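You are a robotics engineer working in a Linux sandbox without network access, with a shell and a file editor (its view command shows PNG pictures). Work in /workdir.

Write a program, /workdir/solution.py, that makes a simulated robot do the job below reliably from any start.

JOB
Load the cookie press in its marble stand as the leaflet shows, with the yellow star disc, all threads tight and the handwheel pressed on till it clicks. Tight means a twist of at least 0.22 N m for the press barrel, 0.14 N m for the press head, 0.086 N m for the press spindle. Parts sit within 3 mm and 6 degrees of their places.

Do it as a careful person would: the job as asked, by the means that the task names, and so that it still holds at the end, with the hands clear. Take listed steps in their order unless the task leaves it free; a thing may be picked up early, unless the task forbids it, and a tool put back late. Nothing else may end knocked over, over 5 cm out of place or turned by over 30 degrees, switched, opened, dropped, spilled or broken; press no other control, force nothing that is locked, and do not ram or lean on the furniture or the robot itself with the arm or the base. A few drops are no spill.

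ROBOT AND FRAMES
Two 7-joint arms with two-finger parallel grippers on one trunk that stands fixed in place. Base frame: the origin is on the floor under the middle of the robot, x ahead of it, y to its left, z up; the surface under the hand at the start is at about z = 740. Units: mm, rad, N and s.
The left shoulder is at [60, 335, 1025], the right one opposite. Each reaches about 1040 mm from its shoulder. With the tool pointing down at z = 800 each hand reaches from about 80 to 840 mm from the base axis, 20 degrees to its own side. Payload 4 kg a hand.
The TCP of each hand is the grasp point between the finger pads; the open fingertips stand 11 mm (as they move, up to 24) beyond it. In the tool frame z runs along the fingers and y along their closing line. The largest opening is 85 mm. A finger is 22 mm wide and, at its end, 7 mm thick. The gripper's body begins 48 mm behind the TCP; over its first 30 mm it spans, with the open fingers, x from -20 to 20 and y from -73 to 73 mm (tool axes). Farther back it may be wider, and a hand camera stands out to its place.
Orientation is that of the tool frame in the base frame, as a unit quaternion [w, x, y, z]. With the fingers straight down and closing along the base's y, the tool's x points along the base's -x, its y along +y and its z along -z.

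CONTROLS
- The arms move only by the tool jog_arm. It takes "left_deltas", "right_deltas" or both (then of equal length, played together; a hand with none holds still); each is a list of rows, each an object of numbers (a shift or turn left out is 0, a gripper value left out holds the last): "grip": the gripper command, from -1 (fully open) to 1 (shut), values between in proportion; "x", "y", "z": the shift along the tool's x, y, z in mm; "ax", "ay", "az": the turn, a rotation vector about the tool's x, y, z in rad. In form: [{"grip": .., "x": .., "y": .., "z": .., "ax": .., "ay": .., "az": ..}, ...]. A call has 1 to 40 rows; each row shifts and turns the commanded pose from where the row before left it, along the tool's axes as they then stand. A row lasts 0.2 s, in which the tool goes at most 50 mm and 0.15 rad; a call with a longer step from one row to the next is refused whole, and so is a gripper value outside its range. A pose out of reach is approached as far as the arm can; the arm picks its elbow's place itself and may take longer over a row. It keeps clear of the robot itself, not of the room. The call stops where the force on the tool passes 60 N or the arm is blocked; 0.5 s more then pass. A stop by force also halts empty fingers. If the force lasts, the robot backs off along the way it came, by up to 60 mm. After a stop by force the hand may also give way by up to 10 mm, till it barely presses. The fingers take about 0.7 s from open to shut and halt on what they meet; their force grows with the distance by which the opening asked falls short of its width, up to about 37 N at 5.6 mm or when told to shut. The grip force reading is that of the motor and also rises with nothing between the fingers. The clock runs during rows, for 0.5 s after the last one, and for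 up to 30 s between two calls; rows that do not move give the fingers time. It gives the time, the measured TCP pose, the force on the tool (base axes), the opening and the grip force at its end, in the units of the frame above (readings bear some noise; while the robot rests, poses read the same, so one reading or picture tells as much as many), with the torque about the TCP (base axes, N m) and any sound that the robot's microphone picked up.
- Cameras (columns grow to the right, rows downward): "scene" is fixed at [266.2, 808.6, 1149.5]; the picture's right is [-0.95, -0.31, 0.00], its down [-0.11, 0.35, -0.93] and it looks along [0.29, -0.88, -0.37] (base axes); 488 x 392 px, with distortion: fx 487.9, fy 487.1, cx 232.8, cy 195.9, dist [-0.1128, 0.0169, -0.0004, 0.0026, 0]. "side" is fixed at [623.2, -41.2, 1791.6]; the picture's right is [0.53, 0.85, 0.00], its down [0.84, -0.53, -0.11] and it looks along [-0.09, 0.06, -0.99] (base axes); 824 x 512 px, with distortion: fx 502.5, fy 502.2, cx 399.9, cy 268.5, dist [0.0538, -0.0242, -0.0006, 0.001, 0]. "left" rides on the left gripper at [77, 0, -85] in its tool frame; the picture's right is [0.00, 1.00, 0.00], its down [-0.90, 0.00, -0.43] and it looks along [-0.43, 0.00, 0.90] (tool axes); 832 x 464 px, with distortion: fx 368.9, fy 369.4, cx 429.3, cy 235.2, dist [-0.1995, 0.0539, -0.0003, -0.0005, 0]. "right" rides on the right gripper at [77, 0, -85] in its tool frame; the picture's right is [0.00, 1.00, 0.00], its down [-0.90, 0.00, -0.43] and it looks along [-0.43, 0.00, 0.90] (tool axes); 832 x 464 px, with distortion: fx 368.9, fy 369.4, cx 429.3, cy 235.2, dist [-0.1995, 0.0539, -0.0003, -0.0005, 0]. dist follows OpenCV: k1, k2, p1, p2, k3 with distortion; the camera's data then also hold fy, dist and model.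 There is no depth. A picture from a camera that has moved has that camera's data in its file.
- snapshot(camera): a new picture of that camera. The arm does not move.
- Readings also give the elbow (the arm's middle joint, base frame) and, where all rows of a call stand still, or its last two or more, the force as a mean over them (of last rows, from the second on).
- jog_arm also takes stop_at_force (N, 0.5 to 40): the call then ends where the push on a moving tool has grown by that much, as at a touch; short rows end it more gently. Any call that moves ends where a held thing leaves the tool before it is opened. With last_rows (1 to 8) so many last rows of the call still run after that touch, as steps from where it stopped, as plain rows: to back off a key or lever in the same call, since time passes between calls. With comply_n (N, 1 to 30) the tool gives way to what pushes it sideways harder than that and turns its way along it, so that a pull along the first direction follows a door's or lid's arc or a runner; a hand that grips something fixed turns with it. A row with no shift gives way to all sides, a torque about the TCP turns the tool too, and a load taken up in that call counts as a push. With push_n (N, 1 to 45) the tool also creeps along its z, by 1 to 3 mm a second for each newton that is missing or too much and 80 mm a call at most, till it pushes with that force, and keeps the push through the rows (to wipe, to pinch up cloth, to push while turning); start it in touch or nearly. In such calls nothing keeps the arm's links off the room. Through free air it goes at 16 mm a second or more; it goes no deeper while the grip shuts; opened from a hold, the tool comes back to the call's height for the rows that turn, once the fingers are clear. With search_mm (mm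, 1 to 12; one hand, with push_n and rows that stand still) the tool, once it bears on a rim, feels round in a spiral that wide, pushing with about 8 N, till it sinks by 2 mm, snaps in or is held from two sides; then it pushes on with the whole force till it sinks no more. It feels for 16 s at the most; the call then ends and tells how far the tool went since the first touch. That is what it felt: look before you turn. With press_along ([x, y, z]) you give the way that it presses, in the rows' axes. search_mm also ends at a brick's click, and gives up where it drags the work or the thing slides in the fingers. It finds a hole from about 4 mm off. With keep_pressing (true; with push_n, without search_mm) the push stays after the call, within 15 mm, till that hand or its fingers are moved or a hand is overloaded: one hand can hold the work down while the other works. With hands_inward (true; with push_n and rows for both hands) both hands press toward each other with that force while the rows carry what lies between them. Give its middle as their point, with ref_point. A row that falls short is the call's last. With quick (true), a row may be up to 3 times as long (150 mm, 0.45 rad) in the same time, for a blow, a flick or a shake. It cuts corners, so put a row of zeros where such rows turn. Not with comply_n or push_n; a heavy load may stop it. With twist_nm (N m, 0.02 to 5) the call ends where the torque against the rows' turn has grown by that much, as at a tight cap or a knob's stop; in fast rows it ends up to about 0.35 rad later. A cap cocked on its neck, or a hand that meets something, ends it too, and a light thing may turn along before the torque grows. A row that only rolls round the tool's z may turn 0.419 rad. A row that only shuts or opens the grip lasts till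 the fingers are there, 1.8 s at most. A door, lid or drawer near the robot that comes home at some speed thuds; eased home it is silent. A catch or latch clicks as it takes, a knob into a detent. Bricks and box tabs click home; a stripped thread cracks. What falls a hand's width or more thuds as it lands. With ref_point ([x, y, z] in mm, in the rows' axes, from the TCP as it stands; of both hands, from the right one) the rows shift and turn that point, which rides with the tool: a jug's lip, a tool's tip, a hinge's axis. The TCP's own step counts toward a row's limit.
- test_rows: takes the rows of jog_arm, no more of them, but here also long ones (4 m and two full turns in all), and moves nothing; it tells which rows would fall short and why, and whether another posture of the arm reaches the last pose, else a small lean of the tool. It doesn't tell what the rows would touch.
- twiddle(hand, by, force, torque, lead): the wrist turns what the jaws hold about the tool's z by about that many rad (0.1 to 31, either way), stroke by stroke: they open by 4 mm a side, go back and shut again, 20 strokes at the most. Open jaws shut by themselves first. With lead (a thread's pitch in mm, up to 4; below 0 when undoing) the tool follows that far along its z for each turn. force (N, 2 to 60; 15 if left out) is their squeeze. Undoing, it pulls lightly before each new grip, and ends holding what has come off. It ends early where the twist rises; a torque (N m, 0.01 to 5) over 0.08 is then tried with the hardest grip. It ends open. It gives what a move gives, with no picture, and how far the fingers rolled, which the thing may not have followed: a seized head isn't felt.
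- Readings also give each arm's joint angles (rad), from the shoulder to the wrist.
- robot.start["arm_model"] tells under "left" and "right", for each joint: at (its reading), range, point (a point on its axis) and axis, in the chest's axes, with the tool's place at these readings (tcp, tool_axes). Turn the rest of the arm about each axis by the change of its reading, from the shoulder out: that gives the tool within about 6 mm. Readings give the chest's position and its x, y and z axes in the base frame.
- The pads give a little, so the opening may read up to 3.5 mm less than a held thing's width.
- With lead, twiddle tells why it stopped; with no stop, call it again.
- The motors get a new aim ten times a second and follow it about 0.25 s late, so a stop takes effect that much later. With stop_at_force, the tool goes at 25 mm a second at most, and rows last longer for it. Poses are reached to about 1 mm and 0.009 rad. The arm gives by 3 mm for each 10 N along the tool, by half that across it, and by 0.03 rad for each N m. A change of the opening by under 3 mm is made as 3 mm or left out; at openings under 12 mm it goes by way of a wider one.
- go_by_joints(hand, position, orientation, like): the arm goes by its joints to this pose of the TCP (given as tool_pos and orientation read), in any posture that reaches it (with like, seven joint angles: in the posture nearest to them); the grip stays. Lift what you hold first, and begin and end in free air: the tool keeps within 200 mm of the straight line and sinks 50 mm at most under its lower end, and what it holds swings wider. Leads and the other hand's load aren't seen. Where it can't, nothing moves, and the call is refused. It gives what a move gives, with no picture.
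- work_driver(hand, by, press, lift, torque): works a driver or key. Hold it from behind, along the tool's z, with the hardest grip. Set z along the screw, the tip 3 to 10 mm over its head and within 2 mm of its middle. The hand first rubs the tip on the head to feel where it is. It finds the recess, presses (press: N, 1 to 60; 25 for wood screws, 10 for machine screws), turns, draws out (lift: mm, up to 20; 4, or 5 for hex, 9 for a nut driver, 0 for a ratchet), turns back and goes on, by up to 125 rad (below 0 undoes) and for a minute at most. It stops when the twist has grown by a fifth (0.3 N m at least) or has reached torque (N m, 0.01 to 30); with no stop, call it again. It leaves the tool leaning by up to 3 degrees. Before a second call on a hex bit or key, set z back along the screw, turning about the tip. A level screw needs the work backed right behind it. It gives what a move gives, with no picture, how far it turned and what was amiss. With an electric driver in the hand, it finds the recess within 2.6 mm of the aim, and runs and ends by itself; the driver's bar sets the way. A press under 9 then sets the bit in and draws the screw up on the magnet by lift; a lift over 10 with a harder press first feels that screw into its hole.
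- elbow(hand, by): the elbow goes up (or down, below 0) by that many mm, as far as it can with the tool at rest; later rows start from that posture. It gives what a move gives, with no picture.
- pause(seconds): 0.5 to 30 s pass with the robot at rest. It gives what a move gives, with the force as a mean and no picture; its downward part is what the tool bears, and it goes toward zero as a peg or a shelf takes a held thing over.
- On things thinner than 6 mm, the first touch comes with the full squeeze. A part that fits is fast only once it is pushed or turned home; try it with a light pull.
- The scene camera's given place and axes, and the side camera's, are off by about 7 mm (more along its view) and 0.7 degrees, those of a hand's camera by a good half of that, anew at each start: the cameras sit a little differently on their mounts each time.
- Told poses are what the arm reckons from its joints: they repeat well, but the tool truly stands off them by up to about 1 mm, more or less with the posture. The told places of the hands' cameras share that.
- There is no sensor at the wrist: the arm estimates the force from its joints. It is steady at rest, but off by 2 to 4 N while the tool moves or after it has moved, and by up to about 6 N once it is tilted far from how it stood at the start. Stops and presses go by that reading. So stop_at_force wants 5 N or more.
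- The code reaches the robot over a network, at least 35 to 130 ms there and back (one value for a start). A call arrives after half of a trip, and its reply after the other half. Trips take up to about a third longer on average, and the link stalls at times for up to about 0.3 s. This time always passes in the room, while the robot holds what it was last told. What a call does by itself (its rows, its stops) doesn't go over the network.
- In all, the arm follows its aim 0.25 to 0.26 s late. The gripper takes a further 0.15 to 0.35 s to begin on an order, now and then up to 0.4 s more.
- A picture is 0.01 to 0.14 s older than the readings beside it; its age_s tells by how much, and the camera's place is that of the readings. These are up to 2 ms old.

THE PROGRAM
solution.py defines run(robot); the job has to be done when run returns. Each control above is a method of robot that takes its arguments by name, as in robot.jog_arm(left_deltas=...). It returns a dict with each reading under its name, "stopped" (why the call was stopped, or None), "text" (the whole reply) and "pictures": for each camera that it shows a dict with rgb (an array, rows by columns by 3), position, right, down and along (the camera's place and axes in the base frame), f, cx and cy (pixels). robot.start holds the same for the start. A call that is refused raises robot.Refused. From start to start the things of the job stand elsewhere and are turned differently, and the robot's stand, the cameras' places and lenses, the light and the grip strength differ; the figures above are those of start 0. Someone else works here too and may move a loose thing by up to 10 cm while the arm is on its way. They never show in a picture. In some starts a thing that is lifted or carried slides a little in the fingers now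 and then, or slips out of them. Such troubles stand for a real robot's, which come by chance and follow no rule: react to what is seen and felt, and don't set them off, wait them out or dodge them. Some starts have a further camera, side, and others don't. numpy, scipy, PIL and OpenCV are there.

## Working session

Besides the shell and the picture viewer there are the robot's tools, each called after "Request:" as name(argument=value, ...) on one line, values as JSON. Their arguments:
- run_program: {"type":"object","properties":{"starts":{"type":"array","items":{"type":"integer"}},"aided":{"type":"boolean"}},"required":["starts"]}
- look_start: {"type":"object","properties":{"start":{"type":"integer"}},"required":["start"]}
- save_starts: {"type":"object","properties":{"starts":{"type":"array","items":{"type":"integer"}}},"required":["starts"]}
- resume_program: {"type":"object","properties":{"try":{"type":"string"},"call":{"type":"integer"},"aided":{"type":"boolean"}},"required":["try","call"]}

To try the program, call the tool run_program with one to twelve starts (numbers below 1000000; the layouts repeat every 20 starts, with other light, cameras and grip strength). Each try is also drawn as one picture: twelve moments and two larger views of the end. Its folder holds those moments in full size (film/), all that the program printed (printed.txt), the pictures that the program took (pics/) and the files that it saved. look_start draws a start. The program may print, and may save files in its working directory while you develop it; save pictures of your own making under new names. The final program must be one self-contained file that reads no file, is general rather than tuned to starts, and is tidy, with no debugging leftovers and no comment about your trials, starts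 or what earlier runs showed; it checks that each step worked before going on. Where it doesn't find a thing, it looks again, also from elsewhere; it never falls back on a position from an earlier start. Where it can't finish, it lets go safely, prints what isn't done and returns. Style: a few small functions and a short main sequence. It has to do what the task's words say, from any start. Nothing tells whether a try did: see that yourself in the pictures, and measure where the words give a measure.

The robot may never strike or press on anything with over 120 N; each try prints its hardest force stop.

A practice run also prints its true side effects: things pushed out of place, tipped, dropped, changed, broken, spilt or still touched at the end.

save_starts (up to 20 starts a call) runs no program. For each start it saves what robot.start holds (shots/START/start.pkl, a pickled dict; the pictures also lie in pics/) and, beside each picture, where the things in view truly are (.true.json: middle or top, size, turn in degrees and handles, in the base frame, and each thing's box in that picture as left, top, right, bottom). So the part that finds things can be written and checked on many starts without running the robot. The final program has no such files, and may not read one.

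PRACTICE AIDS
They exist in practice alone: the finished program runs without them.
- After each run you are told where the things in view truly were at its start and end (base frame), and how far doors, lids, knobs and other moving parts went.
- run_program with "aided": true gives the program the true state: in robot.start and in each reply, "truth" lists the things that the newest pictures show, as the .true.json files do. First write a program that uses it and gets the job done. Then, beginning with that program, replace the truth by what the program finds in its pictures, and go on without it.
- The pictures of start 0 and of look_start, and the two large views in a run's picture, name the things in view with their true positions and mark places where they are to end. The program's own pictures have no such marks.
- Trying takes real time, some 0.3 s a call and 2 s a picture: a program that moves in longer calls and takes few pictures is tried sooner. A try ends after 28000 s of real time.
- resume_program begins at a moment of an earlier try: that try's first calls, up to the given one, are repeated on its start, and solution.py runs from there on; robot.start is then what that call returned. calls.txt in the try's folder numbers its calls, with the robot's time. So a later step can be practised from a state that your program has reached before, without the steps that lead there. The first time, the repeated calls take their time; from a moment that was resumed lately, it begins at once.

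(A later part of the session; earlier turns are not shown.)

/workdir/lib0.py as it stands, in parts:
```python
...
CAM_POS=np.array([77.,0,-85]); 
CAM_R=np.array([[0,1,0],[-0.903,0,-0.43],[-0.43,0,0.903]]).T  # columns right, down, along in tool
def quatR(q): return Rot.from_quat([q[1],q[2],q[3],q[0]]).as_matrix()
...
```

Request:
run_program(starts=[2], aided=true)

```text
start 2: the program ran to its end; ended at 160 s after 144 calls; force stops 0; side effects: none; picture: runs/004_start2/film.png
truly, at the start (base frame, mm): marble stand middle [608.0, -20.0, 756.0], turned -2.0 degrees; nose ring middle [515.0, 189.0, 756.0], turned -69.0 degrees; star disc middle [540.0, -284.0, 758.0], turned -90.0 degrees; cocoa dough middle [665.0, -284.0, 757.0], turned -90.0 degrees; vanilla dough middle [665.0, -364.0, 757.0], turned -90.0 degrees; cherry dough middle [665.0, -204.0, 757.0], turned -90.0 degrees; press piston middle [585.0, 215.0, 762.0], turned -69.0 degrees; press barrel middle [655.0, 242.0, 801.0], turned -69.0 degrees; press head middle [540.0, 278.0, 757.0], turned -69.0 degrees; press spindle middle [607.0, 368.0, 791.0], turned -69.0 degrees; press handwheel middle [459.0, 322.0, 758.0], turned -69.0 degrees; flower disc middle [540.0, -204.0, 758.0], turned -90.0 degrees; dough tray middle [615.0, -284.0, 748.0], turned -90.0 degrees; diamond disc middle [540.0, -364.0, 758.0], turned -90.0 degrees; press tray middle [560.0, 281.0, 762.0], turned -69.0 degrees; leaflet middle [869.0, -23.0, 873.0], turned -92.0 degrees
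truly, at the end (base frame, mm): marble stand middle [608.0, -20.0, 756.0], turned -2.0 degrees; nose ring middle [515.0, 189.0, 756.0], turned -69.0 degrees; star disc middle [540.0, -284.0, 758.0], turned -90.0 degrees; cocoa dough middle [665.0, -284.0, 757.0], turned -90.0 degrees; vanilla dough middle [665.0, -364.0, 757.0], turned -90.0 degrees; cherry dough middle [665.0, -204.0, 757.0], turned -90.0 degrees; press piston middle [585.0, 215.0, 762.0], turned -69.0 degrees; press barrel middle [655.0, 242.0, 801.0], turned -69.0 degrees; press head middle [540.0, 278.0, 757.0], turned -69.0 degrees; press spindle middle [607.0, 368.0, 791.0], turned -69.0 degrees; press handwheel middle [459.0, 322.0, 758.0], turned -69.0 degrees; diamond disc middle [540.0, -364.0, 758.0], turned -90.0 degrees; flower disc middle [540.0, -204.0, 758.0], turned -90.0 degrees; press tray middle [560.0, 281.0, 762.0], turned -69.0 degrees; dough tray middle [615.0, -284.0, 748.0], turned -90.0 degrees
 2.6] M [-0.08, -0.08, 0.11] 85.1 0.1 None
[0.206, 1.449, -1.703, 0.881, 1.564, 1.756, 1.002] [ 0.  0. -1.]
cal[584.57 -33.53 905.53] 116.5 [584.6 -32.7 906. ] [   1. -261.  965.   -3.] F [-0.1, -0.2, 1.8] M [-0.04, -0.01, 0.03] 85.1 0.0 None
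[0.243, 1.332, -1.702, 0.869, 1.468, 1.819, 1.473] [ 0.  0. -1.]
cal[586.44 -20.   832.56] 119.6 [586.5 -20.1 832.4] [215.   0. 977.   0.] F [0.2, -0.2, 1.6] M [0.15, 0.01, -0.02] 85.1 0.0 None
[0.117, 1.368, -1.529, 1.497, 1.798, 1.562, 1.527] [ 0.42  0.   -0.91]
cal[591.48  -6.14 832.56] 122.5 [591.4  -5.8 832.6] [204. 335. 917. -71.] F [0.9, -0.1, 0.8] M [0.14, 0.04, 0.04] 85.1 0.1 None
[-0.117, 1.421, -1.62, 1.614, 1.742, 1.316, 2.302] [ 0.32 -0.27 -0.91]
cal[633.48 -20.   851.97] 126.4 [625.6 -17.6 849.2] [-118.   51.  992.  -14.] F [-2.0, 0.2, 0.4] M [-0.11, -0.21, -0.02] 85.1 0.1 None
[0.494, 1.417, -1.525, 0.031, 1.381, 1.918, 2.684] [-0.34  0.   -0.94]
cal[614.05 -20.   836.  ] 133.5 [614.  -20.3 835.9] [   0.   -2. 1000.    0.] F [-0.2, 0.4, 0.5] M [0.01, 0.01, 0.08] 85.1 0.0 None
[0.244, 1.061, -0.695, 0.988, 0.623, 1.276, 2.307] [ 0.  0. -1.]
cal[611.02 -14.76 836.  ] 137.5 [611.5 -15.  836.1] [   0. -487.  873.    2.] F [-0.5, 1.3, 0.7] M [-0.18, -0.08, -0.01] 85.1 0.1 None
[0.115, 1.389, -1.573, 0.974, 1.417, 1.672, 3.061] [ 0.  0. -1.]
cal[604.98 -14.76 836.  ] 139.5 [610.9 -15.4 836.2] [   0. -494.  870.    2.] F [-0.7, 0.3, 0.5] M [0.09, -0.05, 0.09] 85.1 0.2 None
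[0.127, 1.482, -1.785, 0.979, 1.613, 1.798, 3.063] [ 0.  0. -1.]
cal[611.02 -25.24 836.  ] 144.6 [611.8 -25.3 836.1] [  1. 498. 867.  -2.] F [-0.6, 2.3, 1.4] M [-0.26, -0.15, 0.05] 85.1 0.0 None
[0.099, 1.435, -1.679, 1.0, 1.517, 1.738, 0.988] [ 0.  0. -1.]
cal[584.57  -6.47 905.53] 147.1 [583.3  -6.4 905.2] [  2. 261. 965.   2.] F [0.0, -0.4, 0.2] M [0.01, 0.1, 0.11] 85.1 0.1 None
[0.133, 1.309, -1.669, 1.0, 1.403, 1.787, 1.447] [ 0.  0. -1.]
cal[586.44 -20.   832.56] 149.9 [586.8 -20.7 833.2] [217.   0. 976.  -2.] F [-0.1, 0.5, 0.0] M [-0.05, 0.07, 0.04] 85.1 0.1 None
[0.019, 1.342, -1.517, 1.599, 1.78, 1.536, 1.515] [ 0.42  0.   -0.91]
cal[591.48 -33.86 832.56] 152.8 [591.5 -33.6 832.2] [ 202. -333.  918.   76.] F [-0.5, 0.4, 0.1] M [-0.01, -0.08, -0.05] 85.1 0.1 None
[-0.218, 1.41, -1.614, 1.684, 1.717, 1.285, 2.325] [ 0.32  0.27 -0.91]
cal[633.48 -20.   851.97] 156.5 [629.3 -21.1 849.9] [-141.  -31.  990.    5.] F [-1.3, 0.3, 0.9] M [-0.07, -0.16, 0.04] 85.1 0.1 None
[0.442, 1.421, -1.487, 0.03, 1.342, 1.969, 2.693] [-0.34  0.   -0.94]
```

```bash
cd /workdir; cat runs/004*/printed.txt
```

```text
move 4.3 [600.   -0.  900.9] [   0.    0. 1000.   -1.] F [-0.3, -0.3, 1.7] M [-0.1, 0.06, -0.01] 85.1 0.0 None
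pause 5.3 [600.   -0.  900.9] [   0.    0. 1000.   -1.] F [-0.3, -0.2, 1.6] M [-0.11, 0.05, -0.02] 85.1 0.0 None
pause 6.4 [600.   -0.  900.8] [   0.    0. 1000.   -1.] F [-0.2, -0.2, 1.7] M [-0.12, 0.07, -0.01] 85.1 0.1 None
pause 7.4 [600.   -0.  900.9] [   0.    0. 1000.   -1.] F [-0.2, -0.2, 1.5] M [-0.11, 0.07, -0.01] 85.1 0.1 None
zero 8.9 [599.9   0.1 899.9] [   0.    0. 1000.   -1.] F [-0.5, -0.7, 1.9] M [-0.11, -0.02, -0.08] 85.1 0.2 None
zero 9.7 [599.9   0.1 899.9] [   0.    0. 1000.    0.] F [-0.7, -0.7, 2.1] M [-0.11, -0.04, -0.09] 85.1 0.1 None
zero 10.4 [599.9   0.1 899.9] [   0.    0. 1000.   -1.] F [-0.6, -0.6, 2.0] M [-0.13, -0.03, -0.09] 85.1 0.1 None
x0.3 11.2 [599.9   0.1 900. ] [   0.    0. 1000.   -1.] F [-0.5, -0.6, 2.0] M [-0.13, -0.01, -0.09] 85.1 0.1 None
x0.3 11.9 [599.9   0.1 899.9] [   0.    0. 1000.   -1.] F [-0.6, -0.6, 1.9] M [-0.13, -0.03, -0.09] 85.1 0.1 None
x0.3 12.7 [599.9   0.1 899.9] [   0.    0. 1000.   -1.] F [-0.6, -0.5, 1.9] M [-0.14, -0.03, -0.09] 85.1 0.0 None
x0.3 13.4 [599.   -0.4 899.9] [   0.    0. 1000.   -1.] F [-0.1, -0.4, 2.0] M [-0.08, 0.06, -0.11] 85.1 0.1 None
x-0.3 14.2 [599.   -0.4 899.9] [   0.    0. 1000.   -1.] F [-0.2, -0.4, 2.0] M [-0.09, 0.05, -0.1] 85.1 0.1 None
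x-0.3 14.9 [600.    0.2 899.9] [   0.    0. 1000.    0.] F [-0.2, -0.5, 2.3] M [0.06, 0.0, -0.12] 85.1 0.0 None
x-0.3 15.7 [600.    0.1 899.8] [   0.    0. 1000.    0.] F [-0.2, -0.3, 2.4] M [0.02, 0.01, -0.12] 85.1 0.0 None
x-0.3 16.4 [600.    0.1 899.9] [   0.    0. 1000.   -1.] F [-0.1, -0.4, 2.4] M [0.04, 0.02, -0.12] 85.1 0.2 None
x1 17.2 [599.   -0.5 900. ] [   0.    0. 1000.   -1.] F [-0.5, -0.1, 2.4] M [0.09, -0.21, -0.03] 85.1 0.1 None
x1 17.9 [597.9   0.1 900.3] [   0.    0. 1000.   -1.] F [-0.2, -0.5, 3.1] M [0.04, -0.15, -0.07] 85.1 0.0 None
x-1 18.7 [599.1  -0.4 899.9] [   0.    0. 1000.    0.] F [-0.2, -0.4, 2.5] M [-0.11, -0.16, 0.01] 85.1 0.1 None
x-1 19.4 [600.1   0.1 900. ] [   0.    0. 1000.    0.] F [-0.5, -1.0, 1.8] M [-0.11, -0.13, -0.02] 85.1 0.0 None
y0.3 20.2 [600.1  -0.  900. ] [   0.    0. 1000.    0.] F [-0.5, -1.1, 1.7] M [-0.1, -0.13, -0.02] 85.1 0.0 None
y0.3 20.9 [600.1  -0.1 900.1] [   0.    0. 1000.   -1.] F [-0.5, -1.0, 1.6] M [-0.12, -0.13, -0.01] 85.1 0.0 None
y0.3 21.6 [600.1   1.3 900.2] [   0.    0. 1000.   -1.] F [-0.2, -1.8, 1.4] M [0.11, -0.06, 0.04] 85.1 0.0 None
y0.3 22.4 [600.1   1.2 900.2] [   0.    0. 1000.   -1.] F [-0.1, -1.7, 1.5] M [0.12, -0.06, 0.03] 85.1 0.0 None
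y-0.3 23.1 [600.    1.2 900.1] [   0.    0. 1000.    0.] F [-0.2, -1.9, 1.4] M [0.14, -0.06, 0.04] 85.1 0.1 None
y-0.3 23.9 [600.    1.2 900.2] [   0.    0. 1000.   -1.] F [-0.3, -1.7, 1.3] M [0.12, -0.07, 0.04] 85.1 0.0 None
y-0.3 24.6 [600.    0.1 900. ] [   0.    0. 1000.    0.] F [-0.3, -1.1, 2.0] M [0.06, -0.13, -0.01] 85.1 0.0 None
y-0.3 25.4 [600.    0.1 900. ] [   0.    0. 1000.    0.] F [-0.4, -1.0, 2.0] M [0.04, -0.14, -0.01] 85.1 0.1 None
y1 26.1 [599.8   1.  900.2] [   0.    0. 1000.   -1.] F [-0.1, -0.7, 1.7] M [0.12, -0.02, -0.08] 85.1 0.0 None
y1 26.9 [600.5   2.3 900.1] [   0.    0. 1000.   -1.] F [-0.4, -0.6, 1.3] M [0.04, -0.13, -0.13] 85.1 0.0 None
y-1 27.6 [599.6   1.  899.9] [   0.    0. 1000.    0.] F [-0.3, -0.5, 0.8] M [-0.04, -0.05, -0.13] 85.1 0.1 None
y-1 28.4 [600.1   0.1 900.3] [   0.    0. 1000.    0.] F [-0.3, 0.0, 0.6] M [-0.15, -0.09, -0.02] 85.1 0.1 None
z0.3 29.1 [600.1   0.2 900.2] [   0.    0. 1000.    0.] F [-0.2, -0.1, 0.6] M [-0.14, -0.07, -0.02] 85.1 0.1 None
z0.3 29.9 [600.    0.1 899.3] [   0.    0. 1000.   -1.] F [0.1, -0.4, 1.0] M [-0.14, 0.04, -0.17] 85.1 0.0 None
z0.3 30.6 [600.1   0.1 899.3] [   0.    0. 1000.    0.] F [0.1, -0.3, 1.0] M [-0.15, 0.03, -0.17] 85.1 0.1 None
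z-0.3 31.4 [600.1   0.1 899.4] [   0.    0. 1000.   -1.] F [0.1, -0.3, 1.0] M [-0.15, 0.04, -0.18] 85.1 0.0 None
z-0.3 32.1 [600.1   0.1 899.4] [   0.    0. 1000.   -1.] F [0.1, -0.5, 1.1] M [-0.13, 0.03, -0.18] 85.1 0.1 None
z-0.3 32.9 [600.1   0.  900.4] [   0.    0. 1000.   -1.] F [-0.2, 0.1, 0.5] M [-0.24, 0.12, -0.11] 85.1 0.1 None
az0.3 33.6 [600.2  -0.  901. ] [  1. 151. 989.  -1.] F [-0.4, 0.4, 1.9] M [-0.05, -0.07, -0.03] 85.1 0.1 None
az0.3 34.4 [599.8  -0.1 900.5] [  0. 297. 955.   0.] F [1.0, 0.1, 1.6] M [-0.12, 0.25, -0.02] 85.1 0.0 None
az-0.3 35.2 [600.6   0.5 899.6] [ -2. 146. 989.   0.] F [0.5, 0.4, 1.7] M [-0.03, -0.04, -0.13] 85.1 0.1 None
az-0.3 36.0 [600.9   0.3 899.8] [   1.   -1. 1000.    1.] F [0.1, 1.8, 0.8] M [-0.24, 0.08, 0.0] 85.1 0.1 None
az-0.3 36.7 [600.9   0.1 899.9] [   1. -151.  988.    1.] F [-0.8, -0.2, 1.0] M [-0.16, -0.1, -0.07] 85.1 0.0 None
az-0.3 37.5 [600.8   0.7 900.2] [   0. -296.  955.    0.] F [-1.9, -1.4, 1.7] M [0.16, -0.31, -0.12] 85.1 0.1 None
az0.3 38.3 [600.3   0.5 900.2] [   2. -148.  989.    1.] F [-1.3, -2.1, 1.8] M [0.08, -0.32, -0.12] 85.1 0.0 None
az0.3 39.0 [599.9  -0.1 900.2] [   2.    3. 1000.    1.] F [-0.6, -0.1, 1.1] M [0.01, -0.28, -0.07] 85.1 0.1 None
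goto 39.9 [620.6  20.3 879.7] [  -3.   -4. 1000.    0.] F [-0.2, -0.2, 1.7] M [-0.07, -0.07, -0.28] 85.1 0.0 None
goto 40.7 [619.3  19.6 879.7] [   2.    1. 1000.    1.] F [0.0, -1.2, 1.8] M [-0.03, -0.19, -0.21] 85.1 0.1 None
goto 41.4 [620.4  20.8 880.3] [  -1.    1. 1000.   -4.] F [-0.2, 0.0, 1.5] M [-0.1, 0.02, -0.01] 85.1 0.0 None
goto 42.2 [619.8  19.5 880.2] [  -2.    1. 1000.    1.] F [0.0, 0.6, 2.2] M [-0.28, -0.07, -0.11] 85.1 0.0 None
time: 42.2
left_tool_pos: [619.8, 19.5, 880.2]
left_orientation: [-0.002, 0.001, 1.0, 0.001]
left_wrist_force: [0.0, 0.6, 2.2]
left_moment: [-0.28, -0.07, -0.11]
left_opening: 85.1
left_finger_force: 0.0
left_joint angles: [0.337, 0.981, -0.456, 0.895, 0.384, 1.339, 2.445]
left_elbow: [390.1, 220.0, 1261.1]
right_tool_pos: [449.9, -299.8, 999.8]
right_orientation: [0.0, -0.003, 1.0, -0.001]
right_wrist_force: [-0.4, -0.1, -1.1]
right_moment: [0.15, -0.02, -0.02]
right_opening: 85.1
right_finger_force: 0.0
right_joint angles: [-0.623, 0.398, -0.97, 1.707, 0.349, 1.223, 2.714]
right_elbow: [184.1, -428.9, 1415.0]
left joints allow a turn about the tool's z of: [0.698, -6.109]
chest position: [0.2, -0.1, 1024.6]
chest axes: [[1.0, 0.0, 0.0], [0.0, 1.0, 0.0], [0.0, 0.0, 1.0]]
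grip85 44.6 [450.2  19.5 819. ] [   2.   -3. 1000.    3.] F [0.5, -1.6, 1.2] M [0.12, 0.06, 0.03] 85.1 0.0 None
above 45.6 [450.   19.4 771.6] [   3.    2. 1000.   -1.] F [-0.3, 0.9, 1.0] M [-0.12, 0.17, -0.01] 85.1 0.1 None
touch 51.0 [450.3  19.9 751.3] [  -1.    2. 1000.   -2.] F [-2.0, 0.5, 2.1] M [-0.21, -0.18, 0.11] 85.1 0.3 stopped in row 24 (left hand): the force on the tool changed by as much as was asked; the commanded pose now lies on the row's line, as far along as the tool got
pause 52.1 [450.5  19.9 751.3] [  -1.    2. 1000.   -3.] F [-2.1, 0.6, 1.9] M [-0.22, -0.18, 0.12] 85.1 0.2 None
up1 52.8 [450.4  19.9 752.2] [  -1.    2. 1000.   -3.] F [-1.4, 0.3, 1.6] M [-0.19, -0.15, -0.04] 85.1 0.1 None
up1 53.5 [450.5  20.  753.4] [  -1.    2. 1000.   -3.] F [-1.3, 0.2, 2.2] M [-0.12, -0.07, -0.04] 85.1 0.0 None
up 54.3 [450.6  19.7 773.6] [   0.    1. 1000.   -4.] F [-0.2, 0.7, 1.0] M [-0.08, -0.14, -0.13] 85.1 0.0 None
grip53 55.6 [450.4  19.8 773.4] [  -1.    2. 1000.   -3.] F [0.0, 0.7, 0.5] M [-0.1, -0.06, -0.05] 53.1 0.0 None
above 56.4 [449.6  19.7 771.3] [   2.    2. 1000.    3.] F [-0.4, 0.3, 0.5] M [-0.16, -0.26, -0.04] 53.1 0.1 None
touch 60.0 [449.6  19.8 760.8] [   2.    2. 1000.    3.] F [-1.6, 1.3, 3.3] M [-0.15, -0.12, -0.19] 53.1 0.1 stopped in row 15 (left hand): the force on the tool changed by as much as was asked; the commanded pose now lies on the row's line, as far along as the tool got
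pause 61.0 [449.6  19.6 760.8] [   2.    2. 1000.    3.] F [-1.5, 0.9, 2.8] M [-0.14, -0.12, -0.19] 53.1 0.0 None
up1 61.8 [449.6  19.7 761.7] [   2.    2. 1000.    3.] F [-1.7, 0.5, 2.0] M [-0.22, -0.14, -0.13] 53.1 0.1 None
up1 62.5 [449.5  19.4 763.1] [   2.    2. 1000.    3.] F [-1.5, 0.0, 2.3] M [-0.19, -0.07, -0.19] 53.1 0.0 None
up 63.3 [450.3  20.3 782.9] [   3.    1. 1000.    3.] F [-1.0, -0.7, 1.5] M [0.0, -0.18, -0.15] 53.1 0.1 None
grip45 64.8 [450.2  20.1 782.9] [   3.    1. 1000.    3.] F [-0.8, -0.7, 1.3] M [0.0, -0.15, -0.16] 45.1 0.1 None
above 65.5 [449.4  19.4 771.7] [  -2.   -3. 1000.    1.] F [-0.6, -0.9, 1.9] M [0.09, -0.23, 0.03] 45.1 0.0 None
touch 69.0 [449.2  19.3 762. ] [  -2.   -3. 1000.    1.] F [-2.0, 0.0, 2.7] M [0.12, -0.31, 0.06] 45.1 0.0 stopped in row 14 (left hand): the force on the tool changed by as much as was asked; the commanded pose now lies on the row's line, as far along as the tool got
pause 70.0 [449.3  19.2 762. ] [  -2.   -3. 1000.    1.] F [-1.9, -0.3, 2.6] M [0.15, -0.3, 0.06] 45.1 0.0 None
up1 70.8 [449.4  19.1 763.2] [  -2.   -3. 1000.    1.] F [-2.2, -0.3, 1.8] M [0.07, -0.41, -0.13] 45.1 0.1 None
up1 71.5 [449.2  20.  764.2] [  -2.   -3. 1000.    1.] F [-2.2, -0.7, 1.8] M [0.05, -0.31, -0.05] 45.1 0.0 None
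up 72.3 [449.7  20.2 784.1] [   0.   -3. 1000.   -4.] F [0.7, -0.2, -0.1] M [0.03, 0.01, -0.08] 45.1 0.1 None
grip36 73.4 [449.7  20.2 784.1] [   0.   -3. 1000.   -4.] F [0.8, -0.1, 0.0] M [0.01, 0.03, -0.08] 36.5 0.0 None
above 74.2 [450.3  20.1 771.7] [  -2.    2. 1000.    1.] F [-1.0, -0.5, 1.4] M [-0.02, -0.16, -0.13] 36.5 0.1 None
touch 77.2 [449.7  19.5 763.3] [  -2.    2. 1000.    1.] F [0.1, 0.2, 2.2] M [0.05, 0.06, -0.13] 36.5 0.0 stopped in row 13 (left hand): the force on the tool changed by as much as was asked; the commanded pose now lies on the row's line, as far along as the tool got
pause 78.3 [449.7  19.4 763.3] [  -2.    2. 1000.    1.] F [0.2, 0.1, 2.2] M [0.06, 0.07, -0.11] 36.5 0.1 None
up1 79.0 [449.5  19.4 764.4] [  -2.    2. 1000.    1.] F [0.5, 0.1, 1.5] M [0.05, 0.21, -0.14] 36.5 0.0 None
up1 79.8 [449.5  19.2 765.7] [  -2.    2. 1000.    1.] F [0.5, 0.4, 1.0] M [-0.02, -0.01, -0.14] 36.5 0.1 None
up 80.5 [449.8  20.  785.5] [  -2.    2. 1000.    1.] F [-0.3, -0.4, 0.9] M [0.02, -0.05, 0.05] 36.5 0.1 None
grip16 81.7 [449.9  20.  785.4] [  -2.    2. 1000.    1.] F [-0.2, -0.5, 1.0] M [0.03, -0.04, 0.05] 16.3 0.1 None
above 82.4 [450.4  19.9 771.9] [  -2.    2. 1000.    1.] F [-0.1, -1.0, 1.8] M [0.08, 0.06, 0.12] 16.3 0.1 None
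touch 85.2 [450.2  19.6 764.7] [  -2.    2. 1000.    0.] F [0.5, -1.0, 2.8] M [0.12, 0.16, -0.06] 16.3 0.0 stopped in row 11 (left hand): the force on the tool changed by as much as was asked; the commanded pose now lies on the row's line, as far along as the tool got
pause 86.3 [450.2  19.6 764.7] [  -2.    2. 1000.    1.] F [0.6, -1.3, 2.7] M [0.17, 0.13, -0.06] 16.3 0.1 None
up1 87.0 [450.2  19.6 765.7] [  -2.    2. 1000.    1.] F [0.7, -0.9, 2.2] M [0.2, 0.18, -0.07] 16.3 0.2 None
up1 87.8 [450.4  19.4 766.8] [  -2.    2. 1000.    1.] F [0.6, -0.7, 1.9] M [0.12, 0.21, -0.09] 16.3 0.0 None
up 88.5 [449.8  19.5 786.9] [  -1.    2. 1000.    0.] F [0.6, 0.1, 1.8] M [-0.09, 0.08, -0.1] 16.3 0.0 None
grip0 89.5 [449.6  19.5 785.9] [  -2.   -3. 1000.    0.] F [-1.0, 0.2, 1.8] M [-0.19, -0.07, -0.01] 0.0 37.7 None
above 90.2 [451.   20.5 773.1] [   2.    2. 1000.    2.] F [0.6, -0.7, 1.3] M [0.06, 0.0, -0.04] 0.0 37.0 None
touch 93.4 [450.1  19.8 764.3] [   2.    2. 1000.    2.] F [0.1, 0.3, 2.0] M [-0.01, -0.11, -0.01] 0.0 36.5 stopped in row 13 (left hand): the force on the tool changed by as much as was asked; the commanded pose now lies on the row's line, as far along as the tool got
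pause 94.4 [450.1  19.7 764.3] [   2.    2. 1000.    2.] F [-0.1, 0.4, 1.5] M [-0.03, -0.14, -0.02] 0.0 37.1 None
up1 95.2 [450.3  19.8 765.4] [   2.    2. 1000.    2.] F [0.2, 0.5, 2.0] M [-0.13, -0.05, -0.06] 0.0 36.7 None
up1 95.9 [450.5  19.9 766.4] [   2.    2. 1000.    2.] F [0.1, 0.4, 2.1] M [0.02, 0.06, -0.02] 0.0 36.6 None
up 96.7 [450.6  20.3 786.3] [   3.    2. 1000.    2.] F [-0.6, -0.1, 0.1] M [-0.07, -0.08, -0.06] 0.0 37.2 None
time: 96.7
left_tool_pos: [450.6, 20.3, 786.3]
left_orientation: [0.003, 0.002, 1.0, 0.002]
left_wrist_force: [-0.6, -0.1, 0.1]
left_moment: [-0.07, -0.08, -0.06]
left_opening: 0.0
left_finger_force: 37.2
left_joint angles: [0.389, 0.817, -0.463, 1.646, 0.485, 0.791, 2.073]
left_elbow: [344.0, 220.2, 1315.0]
right_tool_pos: [449.9, -299.9, 999.8]
right_orientation: [0.0, -0.003, 1.0, -0.001]
right_wrist_force: [-1.1, 0.8, 0.7]
right_moment: [-0.14, -0.11, 0.1]
right_opening: 85.1
right_finger_force: 0.1
right_joint angles: [-0.625, 0.398, -0.97, 1.707, 0.349, 1.222, 2.714]
right_elbow: [184.1, -428.9, 1415.0]
left joints allow a turn about the tool's z of: [1.396, -6.283]
chest position: [0.2, -0.1, 1024.6]
chest axes: [[1.0, 0.0, 0.0], [0.0, 1.0, 0.0], [0.0, 0.0, 1.0]]
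cal[614.05 -20.   836.  ] 101.0 [614.4 -20.  836.1] [  -3.    2. 1000.    0.] F [-1.7, -0.4, 2.0] M [0.05, -0.16, -0.18] 85.1 0.0 None
[0.387, 1.073, -0.499, 0.859, 0.447, 1.299, 2.374] [ 0.  0. -1.]
cal[611.02 -25.24 836.  ] 107.0 [608.2 -24.5 835.6] [  7. 495. 869.   0.] F [0.2, 0.4, 1.7] M [-0.08, 0.0, -0.17] 85.1 0.0 None
[0.22, 1.487, -1.803, 0.897, 1.658, 1.794, 3.06] [ 0.  0. -1.]
cal[604.98 -25.24 836.  ] 108.8 [608.2 -24.5 835.5] [  7. 495. 869.   0.] F [0.1, 0.5, 1.8] M [-0.11, -0.02, -0.17] 85.1 0.0 None
[0.22, 1.487, -1.803, 0.897, 1.658, 1.794, 3.06] [ 0.  0. -1.]
cal[611.02 -14.76 836.  ] 113.9 [611.2 -15.4 835.3] [   1. -498.  867.    3.] F [-0.7, 0.6, 2.6] M [-0.08, -0.08, 0.11] 85.1 0.1 None
[0.206, 1.449, -1.703, 0.881, 1.564, 1.756, 1.002] [ 0.  0. -1.]
cal[584.57 -33.53 905.53] 116.5 [584.6 -32.7 906. ] [   1. -261.  965.   -3.] F [-0.1, -0.2, 1.8] M [-0.04, -0.01, 0.03] 85.1 0.0 None
[0.243, 1.332, -1.702, 0.869, 1.468, 1.819, 1.473] [ 0.  0. -1.]
cal[586.44 -20.   832.56] 119.6 [586.5 -20.1 832.4] [215.   0. 977.   0.] F [0.2, -0.2, 1.6] M [0.15, 0.01, -0.02] 85.1 0.0 None
[0.117, 1.368, -1.529, 1.497, 1.798, 1.562, 1.527] [ 0.42  0.   -0.91]
cal[591.48  -6.14 832.56] 122.5 [591.4  -5.8 832.6] [204. 335. 917. -71.] F [0.9, -0.1, 0.8] M [0.14, 0.04, 0.04] 85.1 0.1 None
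[-0.117, 1.421, -1.62, 1.614, 1.742, 1.316, 2.302] [ 0.32 -0.27 -0.91]
cal[633.48 -20.   851.97] 126.4 [625.6 -17.6 849.2] [-118.   51.  992.  -14.] F [-2.0, 0.2, 0.4] M [-0.11, -0.21, -0.02] 85.1 0.1 None
[0.494, 1.417, -1.525, 0.031, 1.381, 1.918, 2.684] [-0.34  0.   -0.94]
cal[614.05 -20.   836.  ] 133.5 [614.  -20.3 835.9] [   0.   -2. 1000.    0.] F [-0.2, 0.4, 0.5] M [0.01, 0.01, 0.08] 85.1 0.0 None
[0.244, 1.061, -0.695, 0.988, 0.623, 1.276, 2.307] [ 0.  0. -1.]
cal[611.02 -14.76 836.  ] 137.5 [611.5 -15.  836.1] [   0. -487.  873.    2.] F [-0.5, 1.3, 0.7] M [-0.18, -0.08, -0.01] 85.1 0.1 None
[0.115, 1.389, -1.573, 0.974, 1.417, 1.672, 3.061] [ 0.  0. -1.]
cal[604.98 -14.76 836.  ] 139.5 [610.9 -15.4 836.2] [   0. -494.  870.    2.] F [-0.7, 0.3, 0.5] M [0.09, -0.05, 0.09] 85.1 0.2 None
[0.127, 1.482, -1.785, 0.979, 1.613, 1.798, 3.063] [ 0.  0. -1.]
cal[611.02 -25.24 836.  ] 144.6 [611.8 -25.3 836.1] [  1. 498. 867.  -2.] F [-0.6, 2.3, 1.4] M [-0.26, -0.15, 0.05] 85.1 0.0 None
[0.099, 1.435, -1.679, 1.0, 1.517, 1.738, 0.988] [ 0.  0. -1.]
cal[584.57  -6.47 905.53] 147.1 [583.3  -6.4 905.2] [  2. 261. 965.   2.] F [0.0, -0.4, 0.2] M [0.01, 0.1, 0.11] 85.1 0.1 None
[0.133, 1.309, -1.669, 1.0, 1.403, 1.787, 1.447] [ 0.  0. -1.]
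cal[586.44 -20.   832.56] 149.9 [586.8 -20.7 833.2] [217.   0. 976.  -2.] F [-0.1, 0.5, 0.0] M [-0.05, 0.07, 0.04] 85.1 0.1 None
[0.019, 1.342, -1.517, 1.599, 1.78, 1.536, 1.515] [ 0.42  0.   -0.91]
cal[591.48 -33.86 832.56] 152.8 [591.5 -33.6 832.2] [ 202. -333.  918.   76.] F [-0.5, 0.4, 0.1] M [-0.01, -0.08, -0.05] 85.1 0.1 None
[-0.218, 1.41, -1.614, 1.684, 1.717, 1.285, 2.325] [ 0.32  0.27 -0.91]
cal[633.48 -20.   851.97] 156.5 [629.3 -21.1 849.9] [-141.  -31.  990.    5.] F [-1.3, 0.3, 0.9] M [-0.07, -0.16, 0.04] 85.1 0.1 None
[0.442, 1.421, -1.487, 0.03, 1.342, 1.969, 2.693] [-0.34  0.   -0.94]
```

```bash
cd /workdir; cat > chk.py <<'EOF'
import pickle,glob,numpy as np
from lib0 import *
np.set_printoptions(precision=4,suppress=True,linewidth=200)
for f in sorted(glob.glob('runs/004*/cal_*.pkl'))+sorted(glob.glob('runs/003*/*.pkl')):
    p=pickle.load(open(f,'rb')); t,R=p['pose']
    Rc=np.array([p['right'],p['down'],p['along']]).T
    print(f[-16:],R.T@(p['position']-t),Rot.from_matrix(CAM_R.T@R.T@Rc).as_rotvec(),p['age_s'],p['f'],p['cx'],p['cy'])
for s in range(20):
    d=pickle.load(open(f'shots/{s}/start.pkl','rb'))
    for h in('left','right'):
        p=d['pictures'][h]; t=np.array(d[h+'_tool_pos']);R=quatR(d[h+'_orientation'])
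        print(s,h,R.T@(p['position']-t),p['f'],p['cx'],p['cy'],p['dist'],end=' | ')
    print()
EOF
python3 chk.py
```

```text
t2/cal_left0.pkl [ 76.6054   0.0946 -83.8419] [-0.0005 -0.0012 -0.0003] 0.019 368.9 429.3 235.2
t2/cal_left1.pkl [ 76.3799   0.4355 -84.1342] [ 0.0004 -0.0011 -0.0018] 0.038 368.9 429.3 235.2
t2/cal_left2.pkl [ 76.3787   0.4362 -84.2342] [ 0.0005 -0.0012 -0.0019] 0.018 368.9 429.3 235.2
t2/cal_left3.pkl [ 76.6394  -0.3577 -83.8652] [-0.0004 -0.0004 -0.0017] 0.035 368.9 429.3 235.2
t2/cal_left4.pkl [ 76.4498  -0.2404 -84.028 ] [0.0014 0.0002 0.0012] 0.05 368.9 429.3 235.2
t2/cal_left5.pkl [ 76.4661  -0.2    -83.8457] [0.001  0.0001 0.0001] 0.027 368.9 429.3 235.2
t2/cal_left6.pkl [ 76.2599   0.4568 -83.894 ] [-0.0015 -0.0015 -0.001 ] 0.049 368.9 429.3 235.2
t2/cal_left7.pkl [ 76.2666   0.416  -84.1592] [-0.0006 -0.0008  0.0013] 0.018 368.9 429.3 235.2
2/cal_right0.pkl [ 77.9018  -0.2884 -85.1   ] [ 0.0013 -0.0016  0.0006] 0.049 368.9 429.3 235.2
2/cal_right1.pkl [ 77.7549   0.4921 -85.0505] [0.0014 0.0006 0.0006] 0.025 368.9 429.3 235.2
2/cal_right2.pkl [ 77.5208   0.5209 -85.0519] [ 0.0013  0.0011 -0.0006] 0.035 368.9 429.3 235.2
2/cal_right3.pkl [ 77.1791  -1.0836 -84.9858] [-0.0005 -0.0017  0.0007] 0.028 368.9 429.3 235.2
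2/cal_right4.pkl [ 77.3132  -0.6147 -85.1222] [ 0.     -0.0018  0.0003] 0.05 368.9 429.3 235.2
2/cal_right5.pkl [ 77.3876  -0.4665 -85.439 ] [0.0016 0.0003 0.0003] 0.028 368.9 429.3 235.2
2/cal_right6.pkl [ 77.9304   0.3685 -85.1716] [-0.0015 -0.0006 -0.0001] 0.04 368.9 429.3 235.2
2/cal_right7.pkl [ 77.9941  -0.21   -84.6412] [ 0.0013 -0.0006  0.0011] 0.029 368.9 429.3 235.2
tart2/barrel.pkl [ 76.2133  -0.0689 -83.9916] [ 0.0002 -0.0002  0.0005] 0.025 368.9 429.3 235.2
_start2/disc.pkl [ 77.9144  -0.4341 -84.8341] [-0.0009 -0.0006 -0.0014] 0.03 368.9 429.3 235.2
start2/disc2.pkl [ 77.3813  -0.0828 -85.4591] [ 0.0001 -0.0024 -0.0001] 0.048 368.9 429.3 235.2
start2/dough.pkl [ 77.753   -0.3506 -84.9266] [ 0.0013  0.0006 -0.0009] 0.036 368.9 429.3 235.2
_start2/head.pkl [ 76.1736   0.2316 -83.8939] [ 0.0024  0.0003 -0.    ] 0.035 368.9 429.3 235.2
_start2/ring.pkl [ 75.8768   0.1692 -84.2955] [ 0.0018 -0.0009  0.0002] 0.023 368.9 429.3 235.2
art2/spindle.pkl [ 76.2715  -0.1311 -83.811 ] [-0.0007 -0.0009 -0.0019] 0.047 368.9 429.3 235.2
rt2/spindle2.pkl [ 76.7311  -0.0013 -84.0435] [ 0.0012 -0.001  -0.0017] 0.031 368.9 429.3 235.2
start2/stand.pkl [ 77.8132  -0.5156 -85.1336] [ 0.     -0.0004 -0.0002] 0.02 368.9 429.3 235.2
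tart2/stand2.pkl [ 77.8181  -0.2212 -85.0712] [-0.0006 -0.0001 -0.0008] 0.033 368.9 429.3 235.2
start2/wheel.pkl [ 76.3442   0.0312 -84.041 ] [-0.      0.0005  0.0001] 0.044 368.9 429.3 235.2
tart2/wheel2.pkl [ 76.4121  -0.1932 -83.7309] [ 0.0019  0.0007 -0.0012] 0.025 368.9 429.3 235.2
0 left [ 75.9   0.4 -83.7] 368.9 429.3 235.2 [-0.1995  0.0539 -0.0003 -0.0005  0.    ] | 0 right [ 77.7687  -0.7554 -84.9446] 368.9 429.3 235.2 [-0.1995  0.0539 -0.0003 -0.0005  0.    ] | 
1 left [ 77.6   0.  -83.8] 368.9 429.3 235.2 [-0.1995  0.0539 -0.0003 -0.0005  0.    ] | 1 right [ 75.9723   1.1183 -84.946 ] 368.9 429.3 235.2 [-0.1995  0.0539 -0.0003 -0.0005  0.    ] | 
2 left [ 76.2  -0.1 -83.9] 368.9 429.3 235.2 [-0.1995  0.0539 -0.0003 -0.0005  0.    ] | 2 right [ 77.8021  -0.4586 -84.8989] 368.9 429.3 235.2 [-0.1995  0.0539 -0.0003 -0.0005  0.    ] | 
3 left [ 77.6992  -0.4554 -83.6   ] 368.9 429.3 235.2 [-0.1995  0.0539 -0.0003 -0.0005  0.    ] | 3 right [ 75.7   1.1 -85. ] 368.9 429.3 235.2 [-0.1995  0.0539 -0.0003 -0.0005  0.    ] | 
4 left [ 76.6674  -0.6    -83.6468] 368.9 429.3 235.2 [-0.1995  0.0539 -0.0003 -0.0005  0.    ] | 4 right [ 77.6   0.6 -85.3] 368.9 429.3 235.2 [-0.1995  0.0539 -0.0003 -0.0005  0.    ] | 
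5 left [ 77.1643  -0.5897 -83.9079] 368.9 429.3 235.2 [-0.1995  0.0539 -0.0003 -0.0005  0.    ] | 5 right [ 76.4   1.  -85. ] 368.9 429.3 235.2 [-0.1995  0.0539 -0.0003 -0.0005  0.    ] | 
6 left [ 75.8326  -0.2    -83.7518] 368.9 429.3 235.2 [-0.1995  0.0539 -0.0003 -0.0005  0.    ] | 6 right [ 78.1   0.  -85.2] 368.9 429.3 235.2 [-0.1995  0.0539 -0.0003 -0.0005  0.    ] | 
7 left [ 76.2   0.5 -83.9] 368.9 429.3 235.2 [-0.1995  0.0539 -0.0003 -0.0005  0.    ] | 7 right [ 77.03    -1.1    -85.0542] 368.9 429.3 235.2 [-0.1995  0.0539 -0.0003 -0.0005  0.    ] | 
8 left [ 76.1   0.1 -83.9] 368.9 429.3 235.2 [-0.1995  0.0539 -0.0003 -0.0005  0.    ] | 8 right [ 77.7302  -0.8    -84.9556] 368.9 429.3 235.2 [-0.1995  0.0539 -0.0003 -0.0005  0.    ] | 
9 left [ 76.7   1.1 -83.5] 368.9 429.3 235.2 [-0.1995  0.0539 -0.0003 -0.0005  0.    ] | 9 right [ 76.2032  -1.5476 -85.3   ] 368.9 429.3 235.2 [-0.1995  0.0539 -0.0003 -0.0005  0.    ] | 
10 left [ 76.9  -0.7 -84.3] 368.9 429.3 235.2 [-0.1995  0.0539 -0.0003 -0.0005  0.    ] | 10 right [ 77.2   1.  -84.9] 368.9 429.3 235.2 [-0.1995  0.0539 -0.0003 -0.0005  0.    ] | 
11 left [ 77.4016  -0.7452 -83.8   ] 368.9 429.3 235.2 [-0.1995  0.0539 -0.0003 -0.0005  0.    ] | 11 right [ 76.6   1.3 -85.5] 368.9 429.3 235.2 [-0.1995  0.0539 -0.0003 -0.0005  0.    ] | 
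12 left [ 77.2328  -0.9343 -83.6516] 368.9 429.3 235.2 [-0.1995  0.0539 -0.0003 -0.0005  0.    ] | 12 right [ 76.8   1.4 -85. ] 368.9 429.3 235.2 [-0.1995  0.0539 -0.0003 -0.0005  0.    ] | 
13 left [ 76.4  -0.3 -84. ] 368.9 429.3 235.2 [-0.1995  0.0539 -0.0003 -0.0005  0.    ] | 13 right [ 77.9016   0.7442 -85.1   ] 368.9 429.3 235.2 [-0.1995  0.0539 -0.0003 -0.0005  0.    ] | 
14 left [ 77.7321   0.1556 -83.9556] 368.9 429.3 235.2 [-0.1995  0.0539 -0.0003 -0.0005  0.    ] | 14 right [ 75.401    0.4492 -85.2   ] 368.9 429.3 235.2 [-0.1995  0.0539 -0.0003 -0.0005  0.    ] | 
15 left [ 77.5321   0.4552 -83.6552] 368.9 429.3 235.2 [-0.1995  0.0539 -0.0003 -0.0005  0.    ] | 15 right [ 75.3004   0.1494 -85.    ] 368.9 429.3 235.2 [-0.1995  0.0539 -0.0003 -0.0005  0.    ] | 
16 left [ 76.501  -0.447 -83.8  ] 368.9 429.3 235.2 [-0.1995  0.0539 -0.0003 -0.0005  0.    ] | 16 right [ 77.6293   0.4256 -85.1549] 368.9 429.3 235.2 [-0.1995  0.0539 -0.0003 -0.0005  0.    ] | 
17 left [ 77.3305   0.7548 -84.1548] 368.9 429.3 235.2 [-0.1995  0.0539 -0.0003 -0.0005  0.    ] | 17 right [ 75.9  -1.1 -85. ] 368.9 429.3 235.2 [-0.1995  0.0539 -0.0003 -0.0005  0.    ] | 
18 left [ 76.5016  -0.747  -83.4   ] 368.9 429.3 235.2 [-0.1995  0.0539 -0.0003 -0.0005  0.    ] | 18 right [ 78.1   0.8 -85.2] 368.9 429.3 235.2 [-0.1995  0.0539 -0.0003 -0.0005  0.    ] | 
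19 left [ 77.6318   0.2    -84.1554] 368.9 429.3 235.2 [-0.1995  0.0539 -0.0003 -0.0005  0.    ] | 19 right [ 75.2994   0.3506 -85.    ] 368.9 429.3 235.2 [-0.1995  0.0539 -0.0003 -0.0005  0.    ] | 
```

```bash
cd /workdir; cat > vis0.py <<'EOF'
import numpy as np, cv2, pickle
from scipy.spatial.transform import Rotation as Rot
from scipy.optimize import least_squares
from scipy.ndimage import map_coordinates
from lib0 import *
class View:
    def __init__(s,p,use_tool=False):
        s.p=p; s.rgb=p['rgb']
        s.Rc=Rot.from_matrix(np.array([p['right'],p['down'],p['along']]).T).as_matrix()
        s.t=np.array(p['position'],float)
        if use_tool:
            s.t=p['pose'][0]+s.Rc@Rot.from_matrix(CAM_R).as_matrix().T@CAM_POS
        s.img=cv2.GaussianBlur(p['rgb'].astype(np.float32),(0,0),0.7)
    def cam(s,m): return s.t+s.Rc@m[:3], s.Rc@Rot.from_rotvec(m[3:6]).as_matrix()
    def project(s,P,m):
        t,R=s.cam(m); q=(P-t)@R; p=s.p
        x,y=q[:,0]/q[:,2],q[:,1]/q[:,2]; k1,k2,p1,p2,k3=p['dist']; r2=x*x+y*y
        g=1+k1*r2+k2*r2*r2
        return np.c_[p['f']*(x*g+2*p1*x*y+p2*(r2+2*x*x))+p['cx'],p['fy']*(y*g+p1*(r2+2*y*y)+2*p2*x*y)+p['cy']]
def circle(r,z,n=60):
    a=np.arange(n)*2*np.pi/n
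    return np.c_[r*np.cos(a),r*np.sin(a),np.full(n,z)],np.c_[np.cos(a),np.sin(a),0*a]
def hexagon(af,z,n=10):
    P=[];N=[]
    for k in range(6):
        a=k*np.pi/3; nn=np.array([np.cos(a),np.sin(a),0]); t=np.array([-nn[1],nn[0],0])
        for u in np.linspace(-.85,.85,n): P.append(nn*af/2+t*u*af/2/np.sqrt(3)+[0,0,z]); N.append(nn)
    return np.array(P),np.array(N)
def edges(v,uv,nrm,rng,sign=0):
    s=np.arange(-rng,rng+.01,.5)
    pts=uv[:,None]+nrm[:,None]*s[None,:,None]
    t=np.c_[-nrm[:,1],nrm[:,0]]
    prof=0
    for o in(-1,0,1):
        q=pts+t[:,None]*o
        prof=prof+np.stack([map_coordinates(v.img[...,c],[q[...,1],q[...,0]],order=1,mode='nearest') for c in range(3)],-1)/3
    d=np.gradient(prof,axis=1)
    g=np.linalg.norm(d,axis=2)
    if sign: g=g*(np.sign(d.sum(2))==sign)
    k=np.argmax((g*np.exp(-.5*(s/rng)**2))[:,2:-2],1)+2; i=np.arange(len(k))
    a,b,c=g[i,k-1],g[i,k],g[i,k+1]
    off=s[k]+.5*np.clip(.5*(a-c)/np.minimum(a-2*b+c,-1e-6),-1,1)
    return uv+nrm*off[:,None],b
def draw(v,uv,name,sc=3,pad=30,uv2=None):
    x0,y0=np.maximum(uv.min(0)-pad,0).astype(int); x1,y1=(uv.max(0)+pad).astype(int)
    im=v.rgb[:,:,::-1]; im=np.clip(im*(230/np.percentile(im,99.5)),0,255).astype(np.uint8)[y0:y1,x0:x1]
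    im=cv2.resize(im,None,fx=sc,fy=sc,interpolation=cv2.INTER_CUBIC)
    for U,c in((uv,(0,255,0)),(uv2,(0,0,255))):
        if U is not None:
            for u in U: cv2.circle(im,tuple(np.round((u-[x0,y0]+.5)*sc-.5).astype(int)),1,c,-1)
    if name: cv2.imwrite(name,im)
    return im
def tile(ims,name,cols=4,size=450):
    out=[]
    for im in ims:
        f=size/max(im.shape[:2]); im=cv2.resize(im,None,fx=f,fy=f,interpolation=cv2.INTER_AREA); o=np.zeros((size,size,3),np.uint8); o[:im.shape[0],:im.shape[1]]=im[:size,:size]; out.append(o)
    while len(out)%cols: out.append(out[0]*0)
    cv2.imwrite(name,np.vstack([np.hstack(out[i:i+cols]) for i in range(0,len(out),cols)]))
EOF
cat > cal0.py <<'EOF'
from vis0 import *
import glob
np.set_printoptions(precision=3,suppress=True,linewidth=200)
def model(x,v,m):
    # x: px,py,pz,yaw,R,af,h
    R=Rot.from_euler('z',x[3]).as_matrix(); c=x[:3]; cam=v.cam(m)[0]
    out=[]
    for (P,N),inner in ((circle(x[4],0),0),(hexagon(x[5],0),1)):
        P=P@R.T+c; N=N@R.T
        out.append((P,N*(-1 if inner else 1)))
    P=np.vstack([o[0] for o in out]); N=np.vstack([o[1] for o in out])
    facing=((cam-P)*N).sum(1)>0
    return P,N,facing
for use_tool in (0,1):
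  for h in('left','right'):
    V=[View(pickle.load(open(f,'rb')),use_tool) for f in sorted(glob.glob(f'runs/004*/cal_{h}*.pkl'))]
    x=np.r_[608,-20,772,np.radians(-2),38,55,10,np.zeros(6)]
    for rng in(20,14,8,4,3,3):
        obs=[]
        for v in V:
            P,N,fc=model(x,v,x[7:]); P=P-np.outer(fc,[0,0,x[6]])
            uv=v.project(P,x[7:]); T=v.project(P+np.cross([0,0,1],N)*.1,x[7:])-uv; n=np.c_[-T[:,1],T[:,0]]; n/=np.linalg.norm(n,axis=1)[:,None]
            n*=np.sign(((v.project(P+N*.1,x[7:])-uv)*n).sum(1))[:,None]
            e,g=edges(v,uv,n,rng,1); obs.append((e,n,fc,g>2))
        def res(x):
            r=[]
            for v,(e,n,fc,ok) in zip(V,obs):
                P,N,_=model(x,v,x[7:]); P=P-np.outer(fc,[0,0,x[6]])
                r.append(((v.project(P,x[7:])-e)*n).sum(1)*ok)
            return np.concatenate(r)
        s=least_squares(res,x,loss='cauchy',f_scale=rng/6,x_scale='jac'); x=s.x
    print(use_tool,h,x[:7],x[7:10],np.degrees(x[10:]),np.median(abs(s.fun).reshape(len(V),-1),1))
    ims=[]
    for v,(e,n,fc,ok) in zip(V,obs):
        P,N,_=model(x,v,x[7:]); P=P-np.outer(fc,[0,0,x[6]]); ims.append(draw(v,v.project(P,x[7:]),None))
    tile(ims,f'tmp/cal_{h}.png')
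EOF
python3 cal0.py
```

```text
0 left [608.621 -20.464 772.199  -0.038  38.083  54.302   9.99 ] [-1.402  0.679 -3.59 ] [-0.127  0.449  0.32 ] [0.109 0.15  0.148 0.079 0.1   0.166 0.385 0.26 ]
0 right [606.936 -19.929 775.354  -0.032  37.78   53.95    9.968] [-2.053 -1.3    3.523] [ 0.115  0.786 -0.041] [1.369 0.085 0.282 0.15  0.108 0.947 0.259 1.28 ]
1 left [608.239 -20.212 772.243  -0.034  37.972  54.093   9.913] [-1.391  0.619 -2.138] [-0.096  0.516  0.083] [0.244 0.125 0.098 0.127 0.09  0.112 0.147 0.144]
1 right [608.012 -19.552 775.126  -0.027  37.823  54.134  10.071] [-2.605 -2.099  3.729] [-0.145  0.924 -0.304] [1.366 0.216 0.385 0.131 0.106 1.093 0.248 1.174]
```

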